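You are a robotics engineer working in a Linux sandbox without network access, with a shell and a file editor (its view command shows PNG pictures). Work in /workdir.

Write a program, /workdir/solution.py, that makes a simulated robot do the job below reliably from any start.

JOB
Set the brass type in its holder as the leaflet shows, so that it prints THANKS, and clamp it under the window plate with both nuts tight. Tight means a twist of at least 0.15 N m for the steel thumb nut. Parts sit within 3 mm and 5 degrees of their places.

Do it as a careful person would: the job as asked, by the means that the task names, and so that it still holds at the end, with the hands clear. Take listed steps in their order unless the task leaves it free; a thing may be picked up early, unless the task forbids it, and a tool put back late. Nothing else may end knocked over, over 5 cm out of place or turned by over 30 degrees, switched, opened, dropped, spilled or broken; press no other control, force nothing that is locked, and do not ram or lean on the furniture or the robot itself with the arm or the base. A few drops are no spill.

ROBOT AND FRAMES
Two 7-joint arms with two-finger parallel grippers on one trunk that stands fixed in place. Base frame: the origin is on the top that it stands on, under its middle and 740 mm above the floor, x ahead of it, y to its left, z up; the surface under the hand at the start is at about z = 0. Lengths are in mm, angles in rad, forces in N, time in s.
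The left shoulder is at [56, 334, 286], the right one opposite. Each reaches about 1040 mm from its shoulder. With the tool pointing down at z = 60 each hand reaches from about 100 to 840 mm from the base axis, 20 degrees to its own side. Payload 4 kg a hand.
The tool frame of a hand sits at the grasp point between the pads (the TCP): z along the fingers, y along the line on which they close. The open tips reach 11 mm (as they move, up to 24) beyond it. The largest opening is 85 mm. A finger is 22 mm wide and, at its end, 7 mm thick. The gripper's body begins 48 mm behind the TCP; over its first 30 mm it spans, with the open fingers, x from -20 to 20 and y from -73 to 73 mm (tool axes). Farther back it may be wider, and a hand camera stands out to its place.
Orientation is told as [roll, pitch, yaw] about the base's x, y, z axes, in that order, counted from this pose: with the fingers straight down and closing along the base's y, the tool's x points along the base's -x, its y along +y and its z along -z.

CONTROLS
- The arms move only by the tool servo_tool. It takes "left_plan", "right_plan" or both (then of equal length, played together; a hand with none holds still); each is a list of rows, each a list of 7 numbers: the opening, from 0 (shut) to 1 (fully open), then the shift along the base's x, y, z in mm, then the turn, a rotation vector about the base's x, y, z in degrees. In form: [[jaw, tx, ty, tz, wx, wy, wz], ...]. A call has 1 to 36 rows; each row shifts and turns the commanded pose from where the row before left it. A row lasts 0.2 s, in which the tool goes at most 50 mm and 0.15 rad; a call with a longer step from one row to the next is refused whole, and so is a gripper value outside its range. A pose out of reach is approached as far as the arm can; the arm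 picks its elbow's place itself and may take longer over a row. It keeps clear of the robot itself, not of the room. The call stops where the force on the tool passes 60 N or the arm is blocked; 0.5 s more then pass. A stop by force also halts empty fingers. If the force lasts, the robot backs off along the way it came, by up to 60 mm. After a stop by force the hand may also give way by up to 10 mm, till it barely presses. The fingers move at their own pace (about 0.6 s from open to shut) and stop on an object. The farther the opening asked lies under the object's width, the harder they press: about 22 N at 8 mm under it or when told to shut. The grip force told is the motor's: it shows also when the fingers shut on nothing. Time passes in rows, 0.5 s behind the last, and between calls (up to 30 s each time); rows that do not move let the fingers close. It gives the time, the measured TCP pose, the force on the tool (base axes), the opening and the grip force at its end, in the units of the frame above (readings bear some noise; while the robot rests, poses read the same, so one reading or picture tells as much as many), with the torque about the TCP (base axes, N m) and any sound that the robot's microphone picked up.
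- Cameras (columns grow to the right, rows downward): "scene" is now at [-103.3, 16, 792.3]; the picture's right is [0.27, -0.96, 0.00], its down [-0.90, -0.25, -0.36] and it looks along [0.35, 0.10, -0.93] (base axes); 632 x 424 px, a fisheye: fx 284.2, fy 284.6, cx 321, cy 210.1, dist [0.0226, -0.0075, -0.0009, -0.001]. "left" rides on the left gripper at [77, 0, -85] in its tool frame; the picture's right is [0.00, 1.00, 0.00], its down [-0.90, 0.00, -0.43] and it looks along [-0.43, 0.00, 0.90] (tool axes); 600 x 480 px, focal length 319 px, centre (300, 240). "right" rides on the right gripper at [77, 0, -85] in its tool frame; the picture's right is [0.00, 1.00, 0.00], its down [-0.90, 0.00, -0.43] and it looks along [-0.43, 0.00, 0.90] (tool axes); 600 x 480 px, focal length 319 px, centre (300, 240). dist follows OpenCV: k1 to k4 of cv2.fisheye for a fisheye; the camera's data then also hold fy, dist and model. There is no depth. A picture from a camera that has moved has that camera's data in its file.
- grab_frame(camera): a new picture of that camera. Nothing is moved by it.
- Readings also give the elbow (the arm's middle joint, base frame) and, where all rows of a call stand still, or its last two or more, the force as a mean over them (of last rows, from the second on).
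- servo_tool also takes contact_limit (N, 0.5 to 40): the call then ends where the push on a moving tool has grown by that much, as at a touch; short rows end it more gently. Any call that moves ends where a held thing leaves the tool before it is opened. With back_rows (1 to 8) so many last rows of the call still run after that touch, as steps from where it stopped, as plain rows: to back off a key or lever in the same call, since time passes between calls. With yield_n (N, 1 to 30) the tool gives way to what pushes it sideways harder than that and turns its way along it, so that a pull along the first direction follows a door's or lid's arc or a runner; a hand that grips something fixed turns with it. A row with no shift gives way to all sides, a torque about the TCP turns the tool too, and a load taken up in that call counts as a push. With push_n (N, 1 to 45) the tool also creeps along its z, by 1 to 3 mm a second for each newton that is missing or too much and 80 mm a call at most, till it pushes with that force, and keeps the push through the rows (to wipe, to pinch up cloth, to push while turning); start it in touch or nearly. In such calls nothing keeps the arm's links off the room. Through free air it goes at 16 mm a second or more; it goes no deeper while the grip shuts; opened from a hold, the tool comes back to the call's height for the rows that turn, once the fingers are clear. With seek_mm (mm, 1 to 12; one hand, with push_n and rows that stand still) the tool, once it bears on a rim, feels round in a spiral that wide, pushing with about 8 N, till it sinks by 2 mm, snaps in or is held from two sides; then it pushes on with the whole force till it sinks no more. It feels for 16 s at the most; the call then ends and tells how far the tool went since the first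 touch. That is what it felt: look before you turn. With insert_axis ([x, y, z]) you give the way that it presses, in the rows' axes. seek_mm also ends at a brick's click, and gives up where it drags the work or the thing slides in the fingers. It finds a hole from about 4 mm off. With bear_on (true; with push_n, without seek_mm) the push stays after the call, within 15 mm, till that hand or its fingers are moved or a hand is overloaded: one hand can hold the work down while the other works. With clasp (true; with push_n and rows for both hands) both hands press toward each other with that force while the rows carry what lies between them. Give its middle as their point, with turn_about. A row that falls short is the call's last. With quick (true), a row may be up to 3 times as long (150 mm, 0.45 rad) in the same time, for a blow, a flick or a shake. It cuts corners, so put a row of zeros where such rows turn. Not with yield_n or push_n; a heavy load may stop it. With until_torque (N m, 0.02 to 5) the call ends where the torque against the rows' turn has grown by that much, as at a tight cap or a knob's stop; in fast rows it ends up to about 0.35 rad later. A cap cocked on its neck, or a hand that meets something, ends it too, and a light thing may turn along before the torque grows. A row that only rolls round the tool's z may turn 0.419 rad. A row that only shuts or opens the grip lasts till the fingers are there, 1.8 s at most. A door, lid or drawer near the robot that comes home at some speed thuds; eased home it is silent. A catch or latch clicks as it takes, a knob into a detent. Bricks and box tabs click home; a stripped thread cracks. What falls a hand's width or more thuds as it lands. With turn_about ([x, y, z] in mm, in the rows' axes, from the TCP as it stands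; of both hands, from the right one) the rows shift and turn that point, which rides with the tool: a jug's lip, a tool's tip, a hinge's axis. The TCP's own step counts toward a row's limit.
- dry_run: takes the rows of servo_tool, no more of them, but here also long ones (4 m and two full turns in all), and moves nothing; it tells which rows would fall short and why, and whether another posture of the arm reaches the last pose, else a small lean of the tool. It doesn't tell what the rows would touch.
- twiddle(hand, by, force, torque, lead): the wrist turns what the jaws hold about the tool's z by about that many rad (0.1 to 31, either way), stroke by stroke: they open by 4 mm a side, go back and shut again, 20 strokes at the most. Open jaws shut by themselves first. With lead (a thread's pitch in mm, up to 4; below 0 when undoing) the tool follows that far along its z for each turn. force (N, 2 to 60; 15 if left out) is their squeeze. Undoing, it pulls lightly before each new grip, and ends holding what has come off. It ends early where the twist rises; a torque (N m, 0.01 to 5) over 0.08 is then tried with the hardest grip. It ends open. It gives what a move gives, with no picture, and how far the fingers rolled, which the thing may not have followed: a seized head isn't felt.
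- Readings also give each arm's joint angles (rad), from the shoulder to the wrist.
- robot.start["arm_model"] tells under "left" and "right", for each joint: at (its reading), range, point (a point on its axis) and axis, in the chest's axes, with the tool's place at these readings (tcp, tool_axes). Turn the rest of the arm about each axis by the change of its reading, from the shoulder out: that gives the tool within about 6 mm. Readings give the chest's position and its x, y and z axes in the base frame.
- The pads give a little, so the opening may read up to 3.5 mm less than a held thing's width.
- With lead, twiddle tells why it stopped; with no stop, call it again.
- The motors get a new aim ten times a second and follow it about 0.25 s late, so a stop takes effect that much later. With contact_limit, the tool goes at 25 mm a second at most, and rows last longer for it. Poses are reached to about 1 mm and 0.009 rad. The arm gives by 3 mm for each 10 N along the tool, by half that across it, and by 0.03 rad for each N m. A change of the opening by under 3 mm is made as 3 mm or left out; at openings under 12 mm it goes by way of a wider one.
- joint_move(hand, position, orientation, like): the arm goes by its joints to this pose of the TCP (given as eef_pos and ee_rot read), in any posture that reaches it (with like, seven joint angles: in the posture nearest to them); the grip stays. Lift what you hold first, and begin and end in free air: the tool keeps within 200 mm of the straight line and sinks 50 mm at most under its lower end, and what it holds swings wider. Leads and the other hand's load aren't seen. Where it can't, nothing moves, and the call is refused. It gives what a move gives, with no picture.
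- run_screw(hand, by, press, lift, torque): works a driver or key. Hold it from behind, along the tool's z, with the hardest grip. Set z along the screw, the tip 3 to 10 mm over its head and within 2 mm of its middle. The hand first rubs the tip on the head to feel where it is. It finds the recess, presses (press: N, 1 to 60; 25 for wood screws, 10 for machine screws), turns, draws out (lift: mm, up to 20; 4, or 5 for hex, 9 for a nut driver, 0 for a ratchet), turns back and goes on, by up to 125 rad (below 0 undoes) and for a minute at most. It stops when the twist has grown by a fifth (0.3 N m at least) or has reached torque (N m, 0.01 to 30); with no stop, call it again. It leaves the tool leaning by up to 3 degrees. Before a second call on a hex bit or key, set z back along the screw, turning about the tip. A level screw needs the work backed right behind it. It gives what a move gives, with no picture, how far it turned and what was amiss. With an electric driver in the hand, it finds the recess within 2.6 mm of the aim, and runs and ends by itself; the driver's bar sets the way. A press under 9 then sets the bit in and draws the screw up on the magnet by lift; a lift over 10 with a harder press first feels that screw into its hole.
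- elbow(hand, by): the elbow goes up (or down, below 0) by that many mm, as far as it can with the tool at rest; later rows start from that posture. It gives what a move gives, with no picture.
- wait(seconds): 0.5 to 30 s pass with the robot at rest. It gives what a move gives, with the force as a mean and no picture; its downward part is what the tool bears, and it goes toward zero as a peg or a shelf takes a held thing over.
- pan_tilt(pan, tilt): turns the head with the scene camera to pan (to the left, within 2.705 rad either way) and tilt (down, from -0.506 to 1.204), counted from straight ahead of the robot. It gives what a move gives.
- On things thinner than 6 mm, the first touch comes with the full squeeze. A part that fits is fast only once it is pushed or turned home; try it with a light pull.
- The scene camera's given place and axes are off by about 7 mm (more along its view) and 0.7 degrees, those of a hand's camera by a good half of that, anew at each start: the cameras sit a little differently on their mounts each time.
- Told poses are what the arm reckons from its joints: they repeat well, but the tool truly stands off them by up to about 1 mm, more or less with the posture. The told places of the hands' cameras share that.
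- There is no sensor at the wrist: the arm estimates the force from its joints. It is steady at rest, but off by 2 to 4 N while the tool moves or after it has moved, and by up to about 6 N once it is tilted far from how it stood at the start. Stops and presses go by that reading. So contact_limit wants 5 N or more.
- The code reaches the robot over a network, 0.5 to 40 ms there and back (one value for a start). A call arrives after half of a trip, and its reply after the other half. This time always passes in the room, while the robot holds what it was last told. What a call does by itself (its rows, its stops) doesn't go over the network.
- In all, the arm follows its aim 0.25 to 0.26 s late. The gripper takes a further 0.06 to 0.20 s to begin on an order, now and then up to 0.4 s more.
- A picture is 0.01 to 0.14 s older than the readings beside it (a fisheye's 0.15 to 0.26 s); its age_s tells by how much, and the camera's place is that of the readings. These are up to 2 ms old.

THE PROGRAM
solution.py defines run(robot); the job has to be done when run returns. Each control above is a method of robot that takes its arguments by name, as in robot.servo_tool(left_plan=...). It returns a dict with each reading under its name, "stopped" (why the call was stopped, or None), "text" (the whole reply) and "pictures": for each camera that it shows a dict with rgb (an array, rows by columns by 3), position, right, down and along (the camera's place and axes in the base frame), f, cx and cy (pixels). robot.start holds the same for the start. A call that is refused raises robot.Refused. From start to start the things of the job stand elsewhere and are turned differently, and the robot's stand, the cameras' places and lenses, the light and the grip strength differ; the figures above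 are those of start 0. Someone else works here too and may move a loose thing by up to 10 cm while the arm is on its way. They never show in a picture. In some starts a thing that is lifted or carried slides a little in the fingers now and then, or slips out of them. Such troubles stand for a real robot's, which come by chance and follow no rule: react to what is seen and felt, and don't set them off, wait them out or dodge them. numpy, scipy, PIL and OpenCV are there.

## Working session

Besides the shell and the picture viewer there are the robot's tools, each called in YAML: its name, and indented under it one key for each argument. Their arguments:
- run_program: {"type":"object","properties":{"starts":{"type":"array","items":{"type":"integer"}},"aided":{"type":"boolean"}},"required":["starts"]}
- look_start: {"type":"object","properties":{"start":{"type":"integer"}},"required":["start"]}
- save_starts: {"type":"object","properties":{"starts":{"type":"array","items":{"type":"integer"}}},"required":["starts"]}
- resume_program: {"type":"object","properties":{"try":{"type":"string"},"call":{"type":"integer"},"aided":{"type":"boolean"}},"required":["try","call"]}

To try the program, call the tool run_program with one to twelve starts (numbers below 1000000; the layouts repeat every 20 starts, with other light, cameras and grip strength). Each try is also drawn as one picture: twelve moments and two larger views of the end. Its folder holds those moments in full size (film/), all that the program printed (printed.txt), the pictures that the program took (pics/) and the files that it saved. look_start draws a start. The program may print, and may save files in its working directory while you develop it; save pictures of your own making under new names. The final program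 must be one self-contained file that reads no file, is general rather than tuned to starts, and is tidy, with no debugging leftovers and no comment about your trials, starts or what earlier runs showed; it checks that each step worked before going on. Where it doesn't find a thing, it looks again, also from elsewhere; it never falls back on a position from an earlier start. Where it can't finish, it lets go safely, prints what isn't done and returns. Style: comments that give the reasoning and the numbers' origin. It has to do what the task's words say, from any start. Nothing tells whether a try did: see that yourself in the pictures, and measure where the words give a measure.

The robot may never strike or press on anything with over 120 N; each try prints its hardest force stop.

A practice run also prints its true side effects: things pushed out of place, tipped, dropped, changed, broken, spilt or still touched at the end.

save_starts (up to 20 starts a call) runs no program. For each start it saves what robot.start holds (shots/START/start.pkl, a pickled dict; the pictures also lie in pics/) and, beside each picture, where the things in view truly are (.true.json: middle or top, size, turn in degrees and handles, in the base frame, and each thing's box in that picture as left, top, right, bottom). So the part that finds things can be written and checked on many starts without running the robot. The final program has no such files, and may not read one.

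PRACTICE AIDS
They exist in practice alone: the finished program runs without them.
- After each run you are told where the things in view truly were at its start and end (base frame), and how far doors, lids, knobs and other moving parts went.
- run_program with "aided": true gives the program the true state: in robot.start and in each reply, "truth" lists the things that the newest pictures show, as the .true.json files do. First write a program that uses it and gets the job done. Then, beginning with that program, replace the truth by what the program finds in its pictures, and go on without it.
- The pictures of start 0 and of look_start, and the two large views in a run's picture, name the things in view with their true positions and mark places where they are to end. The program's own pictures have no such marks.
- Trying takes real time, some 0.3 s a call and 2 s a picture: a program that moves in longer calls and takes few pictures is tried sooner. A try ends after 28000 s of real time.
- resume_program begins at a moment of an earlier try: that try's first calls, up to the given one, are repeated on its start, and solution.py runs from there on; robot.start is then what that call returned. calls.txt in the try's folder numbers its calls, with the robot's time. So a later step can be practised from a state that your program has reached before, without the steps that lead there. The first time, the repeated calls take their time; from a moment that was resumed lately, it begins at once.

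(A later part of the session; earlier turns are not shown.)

```bash
cd /workdir; cat dev/p5_*.py dev/p7_*.py
```

```text
def attitudes(tilts, spins):
    """Turns that tip a part by each of these angles, to all sides in steps of about 20 degrees."""
    return [turn(z=side) @ turn(y=angle) @ turn(z=spin) for angle in tilts for spin in spins
            for side in np.linspace(0, 360, int(1 + 18 * np.sin(np.radians(angle))), endpoint=False)]


def doubled(normals):
    """Directions as doubled angles, like View.grain."""
    return np.c_[normals[:, 0] ** 2 - normals[:, 1] ** 2, 2 * normals.prod(1)].astype(np.float32)


def suggest(name, spot, turns, views, count):
    """The things near a spot whose edges best match the views, when each view may shift them by up to 26 pixels."""
    windows = [np.lib.stride_tricks.sliding_window_view(np.pad(view.grain, ((26, 26), (26, 26), (0, 0))), (53, 53),
                                                        (0, 1))[..., ::2, ::2] for view in views]
    shifts = np.mgrid[-26:27:2, -26:27:2][::-1].reshape(2, -1).T
    nearness = np.exp(-np.sum(shifts ** 2, axis=1) / 60 ** 2)
    shape, ranked = Shape(KNURL.solids, [KNURL.edges, SHAPES[name].edges]) if name == "nut" else None, []
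    for attitude in turns:
        thing, score = Thing(name, shift(*spot) @ attitude, shape), 0
        planes, levels = [0.3 * np.eye(3)], [0.3 * spot]
        for view, window in zip(views, windows):
            _, pixels, normals = sight(thing, view)
            columns, rows = pixels.round().astype(int).T
            match = np.tensordot(doubled(normals), window[rows, columns]).ravel() * nearness / (len(pixels) + 10)
            ray = view.pose[:3, :3] @ unit(np.r_[view.project(spot) + shifts[match.argmax()] - view.centre, view.focal])
            planes.append(4 * (np.eye(3) - np.outer(ray, ray)))
            levels.append(planes[-1] @ view.eye)
            score += match.max()
        thing.pose[:3, 3] = np.linalg.lstsq(np.concatenate(planes), np.concatenate(levels), rcond=None)[0]
        ranked.append((score, Thing(name, thing.pose)))
    return [thing for _, thing in sorted(ranked, key=lambda entry: -entry[0])[:count]]


def agreement(thing, views, others):
    """How well the pictures' grain runs along a thing's edges, from -1 to 1."""
    products = []
    for view in views:
        _, pixels, normals = sight(thing, view, others)
        columns, rows = pixels.round().astype(int).T
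        products.extend(np.sum(doubled(normals) * view.grain[rows, columns], axis=1))
    return sum(products) / (len(products) + 10)


def stencil(letter):
    """A type's top face in cells of 0.5 mm, rows along y: 0 on the glyph and 1 round it."""
    thickness, *glyph = TYPES[letter]
    size = np.array([round(thickness) - 2, BODY_WIDTH - 2])
    fine = np.ones((10 * size[::-1]).astype(int), np.float32)
    cv2.fillPoly(fine, [(10 * (outline + size / 2) - 0.5).round().astype(np.int32) for outline in glyph], 0)
    return blur(cv2.resize(fine, None, fx=0.2, fy=0.2, interpolation=cv2.INTER_AREA), 1)


STENCILS = {letter: stencil(letter) for letter in TYPES}
LEGIBLE = 0.8  # a glyph correlates with its stencil by over 0.9, and a blank face by up to 0.75


def read_glyph(thing, views):
    """The letter on a type, turned and shifted to suit its glyph, and how well that correlates (0 if out of sight)."""
    face = np.dstack([*np.mgrid[-13.25:13.5:0.5, -13.25:13.5:0.5][::-1], np.full((54, 54), TYPE_HEIGHT / 2 + 0.5)])
    patch = np.zeros((54, 54), np.float32)
    for view in views:
        pixels = view.project(carry(thing.pose, face))
        facing = unit(view.eye - thing.position) @ thing.pose[:3, 2]
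        if facing > 0.35 and view.shows(pixels[9:-9, 9:-9]).mean() > 0.9:
            red = sample(view.image[..., 0], pixels)
            patch += facing ** 2 * np.minimum(red / (np.percentile(red[9:-9, 9:-9], 75) + 1), 1.1)
    best = thing, 0.0
    for letter, quarter in itertools.product(TYPES, range(4)):
        match = cv2.matchTemplate(np.rot90(patch, quarter).copy(), STENCILS[letter], cv2.TM_CCOEFF_NORMED)
        if match.max() > best[1]:
            y, x = (np.unravel_index(match.argmax(), match.shape) - (np.array(match.shape) - 1) / 2) / 2
            best = Thing(letter, thing.pose @ turn(z=90 * quarter) @ shift(x, y)), match.max()
    return best


def cover(thing, views, others):
    """How well a type's outline, less its top face, and the brass near it cover each other in the views."""
    both = either = 0
    for view in views:
        outline, near, top = (view.silhouette(thing.pose, solids) for solids in (
            thing.shape.solids, [box(34, 40, 34)], [box(19, 19, (11, 12))]))
        counted = near & (view.brass | ~top) & (outline | view.beside(others, 0)) & view.free
        both += np.sum(outline & view.brass & counted)
        either += np.sum((outline | view.brass) & counted)
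    return both / max(either, 1)


def hollowness(nut, views):
    """How much darker a nut's hole is than its face, in the views that look onto a face."""
    face, darkness = np.r_[[(0, 0, 0)], 7 * spokes(12)], [0]
    for view, side in itertools.product(views, (-1, 1)):
        if side * unit(view.eye - nut.position) @ nut.pose[:3, 2] > 0.25:
            pixels = view.project(carry(nut.pose @ shift(z=side * NUT_HEIGHT / 2), face))
            hole, *ring = sample(view.image[..., 1], pixels[None])[0] + 5
            darkness.append(1 - hole / np.percentile(ring, 25))
    return max(darkness)


def signs(thing, views, others):
    """What speaks for a thing besides the edges that it meets: their grain, and its brass or its knurl and hole."""
    if thing.name != "nut":  # a type without its glyph is nearly a cube, so that its finer edges have to decide
        return 2 * agreement(thing, views, others) + cover(thing, views, others)
    knurl = agreement(Thing("nut", thing.pose, KNURL), views, others)
    return agreement(thing, views, others) + (knurl + min(1.5 * hollowness(thing, views), 0.85)) / 2


UPRIGHT = (3, 3, 3, 0.2, 0.2, 12)  # how far a suggestion may be off, if it stands level
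ANYHOW = (3, 3, 3, 12, 12, 12)


def recognise(name, spot, views, others, ground):
    """The type or nut at a spot, or None. Most stand upright, so that is tried first and wins a close call.

    With the share of its edges that are met, a nut's true pose scores 1.7 or more and a type's 2.4 or more.
    """
    spins, steepest, best_score = ((0,), 90, 1.5) if name == "nut" else (range(0, 180, 15), 180, 1.9)
    best = None
    for tilts, spread, count, bonus in (((0,), UPRIGHT, 3, 0.1), (range(15, steepest + 1, 15), ANYHOW, 24, 0)):
        for thing in suggest(name, spot, attitudes(tilts, spins), views, count):
            fit([thing], views, spread, (8, 6, 4, 3), others)
            if name == "type":
                letter, match = read_glyph(thing, views)
                thing = letter if match > LEGIBLE else thing
            score = bonus + fit([thing], views, spread, (4, 3, 2, 2), others)[0] + signs(thing, views, others)
            sunk = any(body.touches(thing.corners(), -2.5) for body in ground)
            if score > best_score and not sunk and (spread is UPRIGHT or tilt(thing.pose) > 10):  # a lean is 15 or more
                best, best_score = thing, score
        if best and best.name in TYPES and best_score > 2.5:
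            break
    return best


# ---------------------------------------------------------------- keeping track of what is where

# x, y, z and yaw of the left hand for its wide views; the right hand's are mirrored. The second set is for a search.
STATIONS = ((260, 150, 280, 0), (260, 230, 300, 90), (260, 30, 300, 90), (270, 100, 280, 180))
MORE_STATIONS = ((330, 380, 300, 60), (380, 150, 300, 90), (230, 20, 260, 150), (240, 160, 240, 30))
TURNS_ALIKE = ("H", "N", "S", "plate")  # the same after half a turn
MET = 0.55  # the share of its edges that a thing has to meet; a true fit makes 0.8 or more, a false one about 0.3
ON_STUD = (1, 1, 3, 0.3, 0.3, 0.3)  # how far a part that a stud holds may be off (see fit)


class Bench:
    """Both hands, and what their cameras have shown of the things on the table."""

    def __init__(self, robot):
        self.hands = [Hand(robot, name, self) for name in ("left", "right")]  # the one at work comes first
        bounds = [box(4000, (y, 2 * y), 4000) for y in (-590, 590)]
        self.table = Thing("table", np.eye(4), Shape([box(4000, 4000, (-100, 0))] + bounds))
        self.room = [self.table] + robot_body([hand.arm for hand in self.hands])
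        self.board = self.leaflet = self.blocks = self.holder = self.plate = None
        self.parts = []  # types and nuts

    def things(self):
        return [thing for thing in (self.holder, self.plate, *self.parts) if thing]

    def obstacles(self):
        return self.room + [thing for thing in (self.board, self.leaflet, self.blocks) if thing] + self.things()

    def named(self, *names):
        return [part for part in self.parts if part.name in names]

    def make_way_for(self, hand):
        self.hands.sort(key=lambda other: other is not hand)
        self.hands[1].park()

    def look_at(self, point, bearing, slant, distance):
        """A view by the hand at work or, if that cannot get there, by the other one."""
        for hand in list(self.hands):
            view = hand.look_at(point, bearing, slant, distance)
            if view:
                return view
        return None

    def look_round(self, point, slant=20, distance=190):
        """Views from three sides, or from two where there is little room; all by one hand, as they then agree best."""
        for hand in list(self.hands):
            views = list(filter(None, [hand.look_at(point, bearing, slant, distance) for bearing in (30, 150, 270)]))
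            if len(views) > 1:
                return views
        return []

    def survey(self, stations):
        views = []
        for hand in list(self.hands):
            hand.make_way()
            hand.set_jaws(OPEN)
            for x, y, z, yaw in stations:
                pose = shift(x, hand.side * y, z) @ turn(z=hand.side * yaw) @ turn(y=12) @ DOWN
                if hand.has_room(pose, OPEN, 12) and hand.reaches(pose):
                    hand.travel(pose)
                    views.append(hand.look())
        return Survey(views, self.room[1:])

    def set_up(self, survey):
        """Finds the large things, and by them how each camera sits on its mount."""
        survey.balance()
        self.board = survey.rectangle("board", (0, 0), 0.1, BOARD_TOP)
        self.leaflet = survey.leaflet(self.board)
        self.holder = survey.rectangle("holder", STEEL, 0.07, HOLDER_TOP)
        self.plate = survey.rectangle("plate", TEAL, 0.25, PLATE_REST)
        shared = None
        for hand in list(self.hands):
            self.calibrate(hand, [view for view in survey.views if view.camera is hand.camera])
            shared = shared or (*self.holder.position[:2], HOLDER_TOP)
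            error = shift(*(shared - self.holder.position))  # each arm is off by about 1 mm in its own way
            hand.camera.bias, hand.pose = error @ hand.camera.bias, error @ hand.pose
            self.holder.pose, self.plate.pose = error @ self.holder.pose, error @ self.plate.pose
        fit([self.board], survey.views, (5, 5, 0.5, 0.1, 0.1, 2), (10, 6, 4, 2))
        self.board.pose = levelled(self.board.pose, BOARD_TOP)
        self.leaflet = survey.leaflet(self.board)
        self.turn_holder_by_mark()
        self.align(self.plate)
        self.blocks = Thing("blocks", levelled(self.plate.pose, PLATE_REST))

    def calibrate(self, hand, views):
        """With the hand turned three ways over two things, a fault of the mount shifts each view differently."""
        between = 0.7 * self.holder.position + 0.3 * self.plate.position
        for yaw, side, slant in ((180, 0, 8), (180, 180, 32), (90, 180, 12), (0, 180, 32), (0, 0, 8)):
            views.append(hand.look_at(between, hand.side * yaw + side, slant, 220, [hand.side * yaw]))
        hand.camera.mount = np.eye(4)
        met = fit([self.holder, self.plate], list(filter(None, views)), (4, 4, 1, 0.3, 0.3, 2),
                  (10, 10, 6, 4, 3, 2, 2), calibrate=True)
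        if min(met) < MET:
            raise Trouble("the holder and the plate have not been found")

    def turn_holder_by_mark(self):
        """The leaflet shows the holder with its red mark in front; that side becomes its -y."""
        redness = {}
        for spin in (0, 180):
            pose = self.holder.pose @ turn(z=spin)
            mark = carry(pose, [(x, -23, z) for x in range(-24, 25, 4) for z in (-6, -8.5, -11)])
            view = self.look_at(mark.mean(0), heading(pose) - 90, 35, 200)
            if view:
                red, blue = sample(view.tint(), view.project(mark)[None])[0].T
                redness[spin] = np.percentile(red + np.minimum(blue, 0), 75)  # brass is reddish too, but lacks blue
        if max(redness.values(), default=0) < 0.3:
            raise Trouble("the holder's red mark has not been seen")
        self.holder.pose = self.holder.pose @ turn(z=max(redness, key=redness.get))

    def is_over_holder(self, thing):
        return self.holder.is_under(thing.position)

    def assembly(self):
        """The holder and all that rests on it."""
        return [thing for thing in self.things() if self.is_over_holder(thing) and thing is not self.hands[0].load]

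    def move_holder(self, pose):
        change = pose @ inverse(self.holder.pose)
        for thing in self.assembly():
            thing.pose = change @ thing.pose

    def track_holder(self, views):
        """Follows the holder by its edges; under the plate, also by the parts on it. Raises Trouble if it is gone."""
        members = [self.holder]
        if self.is_over_holder(self.plate):
            members = [thing for thing in self.assembly() if thing.name != "nut"]
        levelling = levelled(self.holder.pose, HOLDER_TOP) @ inverse(self.holder.pose)
        seen = [Thing(thing.name, levelling @ thing.pose) for thing in members]
        others = seen + [thing for thing in self.things() if thing not in members]
        if fit(seen[:1], views, (3, 3, 0.5, 0.3, 0.3, 2), (10, 6, 4, 3, 2, 2), others, seen[1:])[0] < MET:
            raise Trouble("the holder is not where it was")
        self.move_holder(seen[0].pose)

    def align(self, thing):
        """Takes a part that is the same after half a turn the way round that the holder lies."""
        if thing.name in TURNS_ALIKE and thing.pose[:3, 0] @ self.holder.pose[:3, 0] < 0:
            thing.pose = thing.pose @ turn(z=180)

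    def find_again(self, thing, guesses):
        """The holder's or the plate's pose, from close views at the first of these guesses that bears them out."""
        others = [other for other in self.things() if other is not thing]
        for guess in guesses:
            seen, views = Thing(thing.name, guess.pose), self.look_round(guess.position, distance=230)
            if views and fit([seen], views, (5, 5, 3, 4, 2, 2), (10, 8, 6, 4, 3, 2, 2), others)[0] > MET:
                return seen.pose @ turn(z=180 * (seen.pose[:3, 0] @ self.holder.pose[:3, 0] < 0))
        raise Trouble(f"the {thing.name} has not been found")

    def find_large_parts(self, survey):
        """Only the studs let the plate lie level at its seat's height; it then tells where the hidden holder is."""
        pose = self.find_again(self.plate, [survey.plate(), self.plate])
        if tilt(pose) < 3 and abs(pose[2, 3] - HOLDER_TOP - PLATE_THICKNESS) < 2.5:
            self.plate.pose = self.holder.pose @ seat("plate")
            self.move_holder(levelled(pose, HOLDER_TOP))
            return
        self.plate.pose = pose
        if self.plate_is_aside():
            guesses = [self.holder, survey.rectangle("holder", STEEL, 0.07, HOLDER_TOP)]
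            self.move_holder(levelled(self.find_again(self.holder, guesses), HOLDER_TOP))

    def plate_is_aside(self):
        """Whether it lies level on its blocks or the board, rather than on the holder or anything else."""
        return tilt(self.plate.pose) < 3 and self.plate.position[2] < PLATE_REST + 3

    def nut_at_stud(self, spot, views):
        """With a stud in its hole a nut is hard to make out, but then there are just two places for it to be."""
        nuts = [Thing("nut", self.holder.pose @ shift(z=2) @ seat("nut", side)) for side in (1, -1)]
        return next((nut for nut in nuts if nut.distance(spot) < 3 and self.bears_out(nut, views, ON_STUD)), None)

    def examine(self, name, spot):
        """Looks for a type or a nut at a spot, if need be again from lower down, and notes it."""
        ground = [self.table, self.board]
        if name == "nut":  # so that no glyph of the row passes for one
            ground += filter(self.is_over_holder, self.named(*TYPES))
        for slant in (20, 35):
            views = self.look_round(spot, slant)
            thing = views and (recognise(name, spot, views, self.things(), ground)
                               or name == "nut" and self.nut_at_stud(spot, views))
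            if thing:
                break
        else:
            return None
        if thing.name == "nut" and tilt(thing.pose) > 90:  # it is taken to be the right way up till that fails
            thing.pose = thing.pose @ turn(x=180)
        if tilt(thing.pose) < 3:
            thing.pose = levelled(thing.pose, thing.position[2])
        for floor in (0, BOARD_TOP):  # what it rests on tells its height better than the views do
            clearance = thing.corners()[:, 2].min() - floor
            if abs(clearance) < 3:
                thing.pose = shift(z=-clearance) @ thing.pose
        self.align(thing)
        self.parts = [part for part in self.parts if np.linalg.norm(part.position - thing.position) > 9
                      and not (part.name == thing.name and part.name in TYPES)] + [thing]
        return thing

    def find_types(self, survey):
        """Has a close look at all brass that is not yet known."""
        self.parts = [part for part in self.parts if part.name != "lump"]
        spots = survey.brass_spots(self.parts, self.room + [self.leaflet])
        for spot in sorted(spots, key=lambda spot: self.hands[0].side * spot[1]):
            if all(part.distance(spot) > 2 for part in self.parts) and not self.examine("type", spot):
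                self.parts.append(Thing("lump", shift(*spot)))

    def find_nuts(self, survey):
        """Has a close look at likely spots while a nut is missing."""
        covers = [Thing(thing.name, thing.pose, Shape([box(*np.ptp(thing.shape.corners, axis=0)[:2], 60)]))
                  for thing in (self.plate, self.holder)]  # the window and the pocket are not bare ground
        spots = survey.spots_on(self.plate, self.named("nut"))[:2] if self.is_over_holder(self.plate) else []
        spots += survey.steel_spots(self.board, self.room + covers + [self.leaflet, self.blocks] + self.parts)[:6]
        for spot in spots:
            if len(self.named("nut")) < 2:
                self.examine("nut", spot)

    def is_complete(self):
        return len(self.named("nut")) >= 2 and len(self.named(*WORD, "type")) >= len(WORD)

    def find_stray(self, stray):
        """Looks for a type or a nut where it was last seen. Which way up a nut is can only be remembered."""
        self.parts = [part for part in self.parts if part is not stray]
        below = np.r_[stray.position[:2], 35 if self.is_over_holder(stray) else 16]
        found = self.examine("nut" if stray.name == "nut" else "type", below)
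        if found and found.name == "nut" and found.pose[:3, 2] @ stray.pose[:3, 2] < 0:
            found.pose = found.pose @ turn(x=180)

    def take_stock(self, stray=None, thorough=False):
        """Brings the picture of the table up to date; if just one part is in doubt, a look at that may do."""
        loose = [nut for nut in self.named("nut") if not self.is_over_holder(nut)]  # a survey cannot vouch for these
        doubtful = [part for part in self.parts if part is stray or thorough and part in loose]
        for part in doubtful:
            self.find_stray(part)
        if doubtful and self.is_complete() and not thorough:
            return
        for stations in (STATIONS, MORE_STATIONS):
            survey = self.survey(stations)
            if not self.blocks:
                self.set_up(survey)
            elif stations is STATIONS:
                self.find_large_parts(survey)
            self.find_types(survey)
            self.find_nuts(survey)
            if self.is_complete():
                return

    def bears_out(self, thing, views, spread):
        """Fits a thing near its pose, if it is there. A surface's own grain may pass for edges, but runs all ways."""
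        seen, others = Thing(thing.name, thing.pose), [other for other in self.things() if other is not thing]
        if fit([seen], views, spread, (8, 6, 4, 3, 2, 2), others)[0] < MET or agreement(seen, views, others) < 0.15:
            return False
        thing.pose = seen.pose
        return True

    def confirm(self, thing, views, spread=None):
        """Raises Trouble unless a thing is about where it is believed to be."""
        spread = spread or ((3, 3, 0.3, 0.3, 0.3, 5) if tilt(thing.pose) < 3 else (1, 1, 1, 2, 2, 2))
        if not self.bears_out(thing, views, spread):
            raise Trouble(f"the {thing.name} is not where it was", thing)
```

```bash
cd /workdir; cat dev/p6_*.py
```

```text
# ---------------------------------------------------------------- the hands

OPEN = 85.0
CAMERA = np.array([77.0, 0.0, -85.0])  # in the tool's axes
TOUCH = 6.0  # N; the force reading wanders by up to 4 N in a move
TWIST = 0.2  # N m, a third more than is asked for
APPROACH = 45.0  # the straight run in to a grip: from there the camera sees the part just above the fingertips
CHANCE = np.random.default_rng(0)


def upright(x, y, z, yaw):
    return shift(x, y, z) @ turn(z=yaw) @ DOWN


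def robot_body(arms):
    """The head's mast with its round foot and bracket, and the arms' own columns, as the hand cameras show them."""
    mast = [Shape([box(0, 0, (-48, 0))], radius=48), Shape([box((-45, 62), 70, (0, 105)), MAST])]
    return ([Thing("mast", np.eye(4), shape) for shape in mast]
            + [Thing("arm", shift(*arm.points[0, :2]), Shape([box(0, 0, (0, 290))], radius=48)) for arm in arms])


@functools.cache
def hand_skin(opening):
    """Points all over the fingers, the camera and the wrist, in the tool's axes; closest together at the tips."""
    fingers = [skin(solid, spacing) for solid, spacing in zip(finger_boxes(opening), (2.5, 4, 8) * 2)]
    housings = [skin(box((-60, 98), 32, (-125, -75)), 10), skin(box(60, 84, (-90, -46)), 10)]
    wrist = [48 * spokes(20) + (0, 0, z) for z in range(-340, -80, 16)]
    return np.concatenate(fingers + housings + wrist)


class Trip:
    """A hand's long move by its joints, on the shortest and lowest clear route, where a slip does least harm."""

    def __init__(self, hand, target, scatter):
        self.hand, self.ends = hand, np.array([hand.pose[:3, 3], target[:3, 3]])
        self.stops = [hand.pose, target, *hand.trail]  # the way by which it came leads out of a tight corner
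        for end in (hand.pose, target):
            (x, y, z), yaw = end[:3, 3], heading(end @ DOWN)
            self.stops += [shift(z=lift) @ end for lift in (25, 60, 120)]
            self.stops += [upright(x, y, z + 15, yaw), upright(310, np.clip(y, -220, 220), max(z, 170), yaw)]
            self.stops += [shift(*CHANCE.uniform((-50, -100, 0), (150, 100, 150))) @ end
                           @ turn(*CHANCE.uniform(-1, 1, 3) * (20, 20, 60)) for _ in range(scatter)]
        self.postures = [hand.angles] + [hand.arm.posture(stop) for stop in self.stops[1:]]
        # The bounds of the room are cautious guesses, which the hand may be inside of. It has to be able to leave.
        self.overlap = next(depth for depth in itertools.count(1, 5) if hand.has_room(hand.pose, hand.width, -depth))
        self.is_clear = functools.cache(self.has_room)

    def has_room(self, here, there):
        """Whether a leg keeps 8 mm clear of everything; less near the trip's ends, which may be tight."""
        hand, start, goal = self.hand, self.postures[here], self.postures[there]
        count = int(np.degrees(abs(goal - start) @ (1, 1, 1, 1, 0.5, 0.5, 0.2)) / 2) + 2  # about 10 mm apart
        for between in np.linspace(start, goal, count)[1:]:
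            pose = hand.arm.forward(between)[0]
            margin = min(8, *(np.linalg.norm(self.ends - pose[:3, 3], axis=1) / 5 - (self.overlap, 1)))
            dips = pose[2, 3] < min(*self.ends[:, 2], 100) - 10  # low down, things may have been moved into its way
            if dips or not hand.has_room(pose, hand.width, margin):
                return False
        return True

    def cost(self, here, there):
        """The joints' turn in rad, and as much again for each 50 mm that the leg ends above the trip's higher end."""
        height = max(self.stops[there][2, 3] - self.ends[:, 2].max(), 0)
        return np.linalg.norm(self.postures[there] - self.postures[here]) + height / 50 + 0.1

    def next_stop(self, here, barred):
        """Where the best route goes first, or None. In this A* search, only the legs that come up are checked."""
        left = {index for index, posture in enumerate(self.postures) if posture is not None}
        queue = [(0, 0, (here,))]
        while queue and 1 in left:
            _, spent, route = heapq.heappop(queue)
            last = route[-1]
            if last in left and (last == here or route[-2:] not in barred and self.is_clear(*route[-2:])):
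                if last == 1:
                    return route[1]
                left.remove(last)
                for stop in left:
                    total = spent + self.cost(last, stop)
                    heapq.heappush(queue, (total + self.cost(stop, 1), total, route + (stop,)))
        return None

    def make(self):
        """Goes from the first stop to the second, round any legs that the robot refuses. Returns whether it has."""
        here, barred = 0, set()
        while here != 1:
            there = self.next_stop(here, barred)
            if there is None or len(barred) == 3:
                return False
            if self.hand.swing(self.stops[there]):
                here = there
            else:
                barred.add((here, there))
        return True


class Hand:
    """One arm with its gripper and camera. It asks the bench what to keep clear of, and to get the other arm away."""

    def __init__(self, robot, name, bench):
        self.robot, self.name = robot, name
        self.obstacles, self.make_way = bench.obstacles, functools.partial(bench.make_way_for, self)
        self.side = 1 if name == "left" else -1
        chest = pose_of(robot.start["chest position"], robot.start["chest axes"])
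        self.arm = Arm(robot.start["arm_model"][name], chest)
        self.camera = Camera(robot.start["pictures"][name], self.told_pose(robot.start))
        self.opening = OPEN  # as asked for
        self.load = None  # the thing that it holds
        self.hold = None  # its pose in the tool's axes
        self.grip = None  # and how it was taken
        self.trail = collections.deque(maxlen=4)  # the poses at which its last long moves began
        self.note(robot.start)

    def told_pose(self, reply):
        pose = shift(*reply[f"{self.name}_eef_pos"])
        pose[:3, :3] = Rotation.from_euler("xyz", reply[f"{self.name}_ee_rot"]).as_matrix()
        return pose @ DOWN

    def note(self, reply):
        """Takes in a reply's readings. Raises Trouble if the fingers have closed up on their load."""
        self.pose = self.aim = self.camera.bias @ self.told_pose(reply)
        self.angles = np.array(reply[f"{self.name}_joint angles"])
        self.width = reply[f"{self.name}_width"]
        if self.load:
            self.load.pose = self.pose @ self.hold
            if self.width < self.grip.width / 2:
                lost, self.load = self.load, None
                raise Trouble(f"the {lost.name} has slipped out of the fingers", lost)
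        return reply.get("stopped")

    def look(self):
        return View(self.robot.grab_frame(camera=self.name)["pictures"][self.name], self.camera, self.pose, self.width)

    def servo(self, steps, **options):
        rows = [[self.opening / OPEN, *map(float, step)] for step in steps]
        return self.note(self.robot.servo_tool(**{f"{self.name}_plan": rows}, **options))

    def set_jaws(self, opening):
        if opening != self.opening:
            self.opening = opening
            self.servo([np.zeros(6)])

    def step_to(self, target):
        return np.r_[(target - self.aim)[:3, 3], rotation_vector(target @ inverse(self.aim))]

    def glide(self, target, pace=20.0, feel=False):
        """A short, straight move of pace mm a row. With feel it ends at a touch; returns whether it did."""
        step = self.step_to(target)
        count = int(np.clip(np.ceil(max(np.linalg.norm(step[:3]) / pace, np.linalg.norm(step[3:]) / 6)), 1, 36))
        stopped = self.servo([step / count] * count, **({"contact_limit": TOUCH} if feel else {}))
        if stopped and not feel:
            raise Trouble(f"the {self.name} hand was stopped: {stopped}")
        if not stopped:
            miss = offset(target, self.pose)
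            if abs(miss).max() > 3:
                raise Trouble(f"the {self.name} hand has fallen short")
            # Rows count from the last aim. The arm lands about 0.3 mm off that, partly by sag and partly by
            # chance, so half of the miss is made up for in the next move.
            self.aim = moved(target, miss / 2)
        return bool(stopped)

    def has_room(self, pose, opening, margin, but=None):
        """Whether the hand and its load keep the margin from everything else at this pose."""
        points = hand_skin(round(opening))
        if self.load:
            points = np.concatenate([points, carry(self.hold, self.load.shape.skin)])
        points = carry(pose, points)
        return not any(body.touches(points, margin) for body in self.obstacles() if body not in (self.load, but))

    def reaches(self, *poses):
        return all(self.arm.posture(pose) is not None for pose in poses)

    def spares_robot(self, pose):
        """Whether the robot itself finds the arm clear of its mast and its other arm at this pose."""
        row = [self.opening / OPEN, *map(float, self.step_to(pose))]
        return "no clear posture" not in self.robot.dry_run(**{f"{self.name}_plan": [row]})["text"]

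    def find_way(self, target):
        """A long move, if need be through stops picked at random. Returns whether it got there."""
        return any(Trip(self, target, scatter).make() for scatter in (0, 25))

    def travel(self, target):
        if not self.find_way(target):
            raise Trouble(f"the {self.name} hand has no clear way")

    def swing(self, pose):
        """One move by joints, so that the elbow stays up. Returns False if the robot refuses it."""
        told = inverse(self.camera.bias) @ pose @ DOWN
        try:
            reply = self.robot.joint_move(hand=self.name, position=told[:3, 3].tolist(),
                                          orientation=Rotation.from_matrix(told[:3, :3]).as_euler("xyz").tolist(),
                                          like=self.arm.posture(pose).tolist())
        except self.robot.Refused:
            return False
        self.trail.append(self.pose)
        if self.note(reply):
            raise Trouble(f"the {self.name} hand was stopped: {reply['stopped']}")
        return True

    def viewpoint(self, point, bearing, slant, yaw, distance):
        """The pose from which the camera looks at a point from this bearing, slanting off the vertical.

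        The point lies 10 degrees off the tool's z, which is half way between the picture's top and the fingers.
        """
        toward = -(turn(z=bearing) @ turn(y=slant))[:3, 2]
        pose = turn(z=yaw) @ DOWN
        axis = np.cross((pose @ turn(y=-10))[:3, 2], toward)
        pose = turn(*unit(axis) * np.degrees(np.arcsin(np.linalg.norm(axis)))) @ pose
        return shift(*(point - distance * toward - carry(pose, CAMERA))) @ pose

    def effort(self, pose):
        """The widest turn of a joint on the way to a pose, in rad; endless if it is out of reach."""
        angles = self.arm.posture(pose)
        return np.inf if angles is None else abs(angles - self.angles).max()

    def look_at(self, point, bearing, slant, distance, yaws=range(0, 360, 40)):
        """A view of a point from about this side, or None."""
        others, above = [body for body in self.obstacles() if body is not self.load], point + np.array([[0, 0, 45]])
        for angle, aside in itertools.product((slant, 0.6 * slant), (0, 30, -30, 60, -60)):
            poses = [self.viewpoint(point, bearing + aside, angle, yaw, distance) for yaw in yaws]
            if any(body.hides(carry(poses[0], CAMERA), above)[0] for body in others):
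                continue
            for pose in sorted(poses, key=self.effort):
                if self.has_room(pose, self.width, 12) and self.reaches(pose):
                    self.make_way()
                    if self.spares_robot(pose):
                        if self.find_way(pose):
                            return self.look()
                        break
        return None

    def park(self):
        """High up on its own side, where the other arm passes under it."""
        pose = upright(330, 400 * self.side, 500, 60 * self.side)
        if np.linalg.norm((pose - self.pose)[:3, 3]) > 10:
            self.travel(pose)

    def run_in(self, thing, grip):
        tool = thing.pose @ grip.tool
        self.glide(tool @ shift(z=-25))
        if self.glide(tool, pace=4, feel=True) and np.linalg.norm((tool - self.pose)[:3, 3]) > 3:
            raise Trouble(f"the fingers have met something on the way to the {thing.name}", thing)

    def take(self, thing, grip):
        self.run_in(thing, grip)
        self.set_jaws(0)
        if not -7 < self.width - grip.width < 4:  # the pads give by up to 3.5 mm, and unread types vary by as much
            raise Trouble(f"the fingers have not got the {thing.name}", thing)
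        hold = inverse(self.pose) @ thing.pose
        self.load, self.grip, self.hold = thing, grip, shift(y=-(hold @ grip.tool)[1, 3]) @ hold  # they centre it

    def lift(self):
        self.glide(shift(z=APPROACH) @ self.pose)

    def release(self):
        """Opens the fingers a little, if they are shut, and draws them back."""
        self.load = None
        self.set_jaws(self.opening or min(OPEN, self.width + 12))
        self.glide(self.pose @ shift(z=-APPROACH))

    def put_down(self, place):
        """Takes the load to about this pose; returns whether there was a way."""
        if not self.find_way(shift(z=APPROACH) @ place @ inverse(self.hold)):
            return False
        self.let_down()
        return True

    def let_down(self):
        """Lowers the load till it rests on something, the last 20 mm above the table slowly, and lets go."""
        floor = shift(z=-self.load.corners()[:, 2].min()) @ self.pose
        self.glide(shift(z=20) @ floor, pace=5, feel=True) or self.glide(shift(z=-5) @ floor, pace=1.5, feel=True)
        self.release()

    def screw(self, turns):
        """Runs a nut down with a light grip, which slips harmlessly once it sits. A call lasts for about 2.5 turns."""
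        self.load, left = None, 2 * np.pi * turns
        for _ in range(4):
            reply = self.robot.twiddle(hand=self.name, by=min(left, 31), lead=PITCH, torque=TWIST)
            left -= reply["fingers rolled"]
            if self.note(reply) or left < 0.5:
                break
        self.opening = self.width

    def wrench(self):
        """Short strokes with the hardest grip. Returns whether the nut has stood against the twist.

        The torque reading wanders by 0.15 N m, so that has to happen three times in a row, and each such stroke goes
        on for 12 degrees: the pads then slip, at about 0.3 N m. Longer strokes would drag the holder about.
        """
        start, opening, stands = self.pose, self.opening, 0
        stroke = [(0, 0, 0, 0, 0, -2)]
        for _ in range(15):
            self.set_jaws(0)
            gripped = abs(self.width - NUT_WIDTH) < 4
            stands = stands + 1 if self.servo(15 * stroke, until_torque=TWIST) and gripped else 0
            if stands:
                self.servo(6 * stroke)
            self.set_jaws(opening)
            if stands == 3:
                return True
            self.glide(start)
        return False


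# ---------------------------------------------------------------- grips

Grip = collections.namedtuple("Grip", "tool width cost")  # the tool's pose in the part's axes
STEEPEST = 62.0  # a hand that leans more than this brings its wrist down to the table


def grip_at(site, width, depth, pitch=0, aside=0):
    """Closing along the site's y, with the tips depth beyond it. Deep grips near the middle hold best."""
    tool = site @ turn(y=pitch) @ DOWN @ shift(aside, 0, depth - finger_reach(width))
    return Grip(tool, width, abs(aside) + np.linalg.norm(site[:3, 3]) - 4 * depth)


def fitting_grips(thing):
    """The grips with which a part can go into its place."""
    if thing.name == "nut":  # on the tool's axis, the tips 2 mm above its underside
        return [grip_at(turn(z=spin), NUT_WIDTH, 3) for spin in range(0, 360, 15)]
    if thing.name == "plate":  # across the middle, the tips 3 mm below it unless it lies flat on something
        return [grip_at(shift(x) @ turn(z=spin), PLATE_WIDTH, depth)
                for depth in (8, 3.3) for x in (0, 12, -12) for spin in (0, 180)]
    # The tips stay 2.5 mm above the foot, and the 22 mm wide fingers 2 mm behind the face that meets the row.
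    site = shift(TYPES[thing.name][0] / 2 - 13, 0, FOOT_HEIGHT + 2.5 - TYPE_HEIGHT / 2)
    return [grip_at(site @ turn(z=spin), BODY_WIDTH, 0) for spin in (0, 180)]


def plate_grips():
    """Across its width or, where a finger finds no room beside it, by a bar of its window, if need be by the edges."""
    bar, middle = (PLATE_WIDTH - WINDOW_WIDTH) / 2, (PLATE_WIDTH + WINDOW_WIDTH) / 4
    sites = [(turn(), PLATE_WIDTH)]
    for side, roll in itertools.product((-1, 1), (0, 18, -18)):
        across = carry(turn(x=roll), corners(box(0, bar, PLATE_THICKNESS)))[:, 1]
        sites.append((shift(y=side * middle) @ turn(x=roll), np.ptp(across)))
    return [grip_at(shift(x, 0, -PLATE_THICKNESS / 2) @ site @ turn(z=spin), width, depth) for site, width in sites
            for x in (0, 20, -20, 45, -45) for spin in (0, 180) for depth in (5.5, 3, 0.8)]


def all_grips(thing):
    """The grips for just moving a part: a nut across a diameter or its faces, a type across any of its sizes."""
    if thing.name == "plate":
        return plate_grips()
    if thing.name == "nut":
        sites = [(turn(z=spin), NUT_WIDTH) for spin in range(0, 360, 15)]
        sites += [(turn(x=side), NUT_HEIGHT) for side in (-90, 90)]
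        depths, asides = (3, 1.2, 0.3), (0, 7, -7)
    else:
        body, foot = shift(z=FOOT_HEIGHT / 2), shift(z=(FOOT_HEIGHT - TYPE_HEIGHT) / 2)
        sizes = ((body, BODY_WIDTH), (foot, FOOT_WIDTH), (turn(z=90), np.ptp(thing.shape.solids[0][:, 0])),
                 (turn(x=90), TYPE_HEIGHT))
        sites = [(site @ turn(z=spin), width) for site, width in sizes for spin in (0, 180)]
        depths, asides = (5, 2, 0, -1.5), (0, 1.5, -1.5, 4, -4, 7, -7)
    return [grip_at(site, width, depth, pitch, aside) for site, width in sites for pitch in range(-180, 180, 15)
            if tilt(thing.pose @ site @ turn(y=pitch)) < STEEPEST for depth in depths for aside in asides]


def opening_for(hand, thing, grip):
    """How wide to open for a grip: 6 mm a side, or 3 in a tight spot. None if the hand cannot get at it."""
    tool = thing.pose @ grip.tool
    if hand.has_room(tool, grip.width + 3, 1.1) and hand.reaches(tool, tool @ shift(z=-APPROACH)):
        for opening in (grip.width + 12, grip.width + 6):
            if all(hand.has_room(tool @ shift(z=-back), opening, 1.2) for back in (0, 10, 25, APPROACH)):
                return opening
    return None


WAYS = ("upright", "sideways", "as it is")  # to put a part down, the best first


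def rest_for(thing, grip, way):
    """The attitude in which a part is put down from a grip. Sideways, a type lies flat and a nut stands on its rim."""
    if way == "sideways":
        spins = range(0, 360, 15 if thing.name == "nut" else 180)
        return min((turn(y=90) @ turn(z=spin) for spin in spins), key=lambda rest: tilt(rest @ grip.tool @ DOWN))
    return turn() if way == "upright" else shift(*-thing.position) @ thing.pose
```

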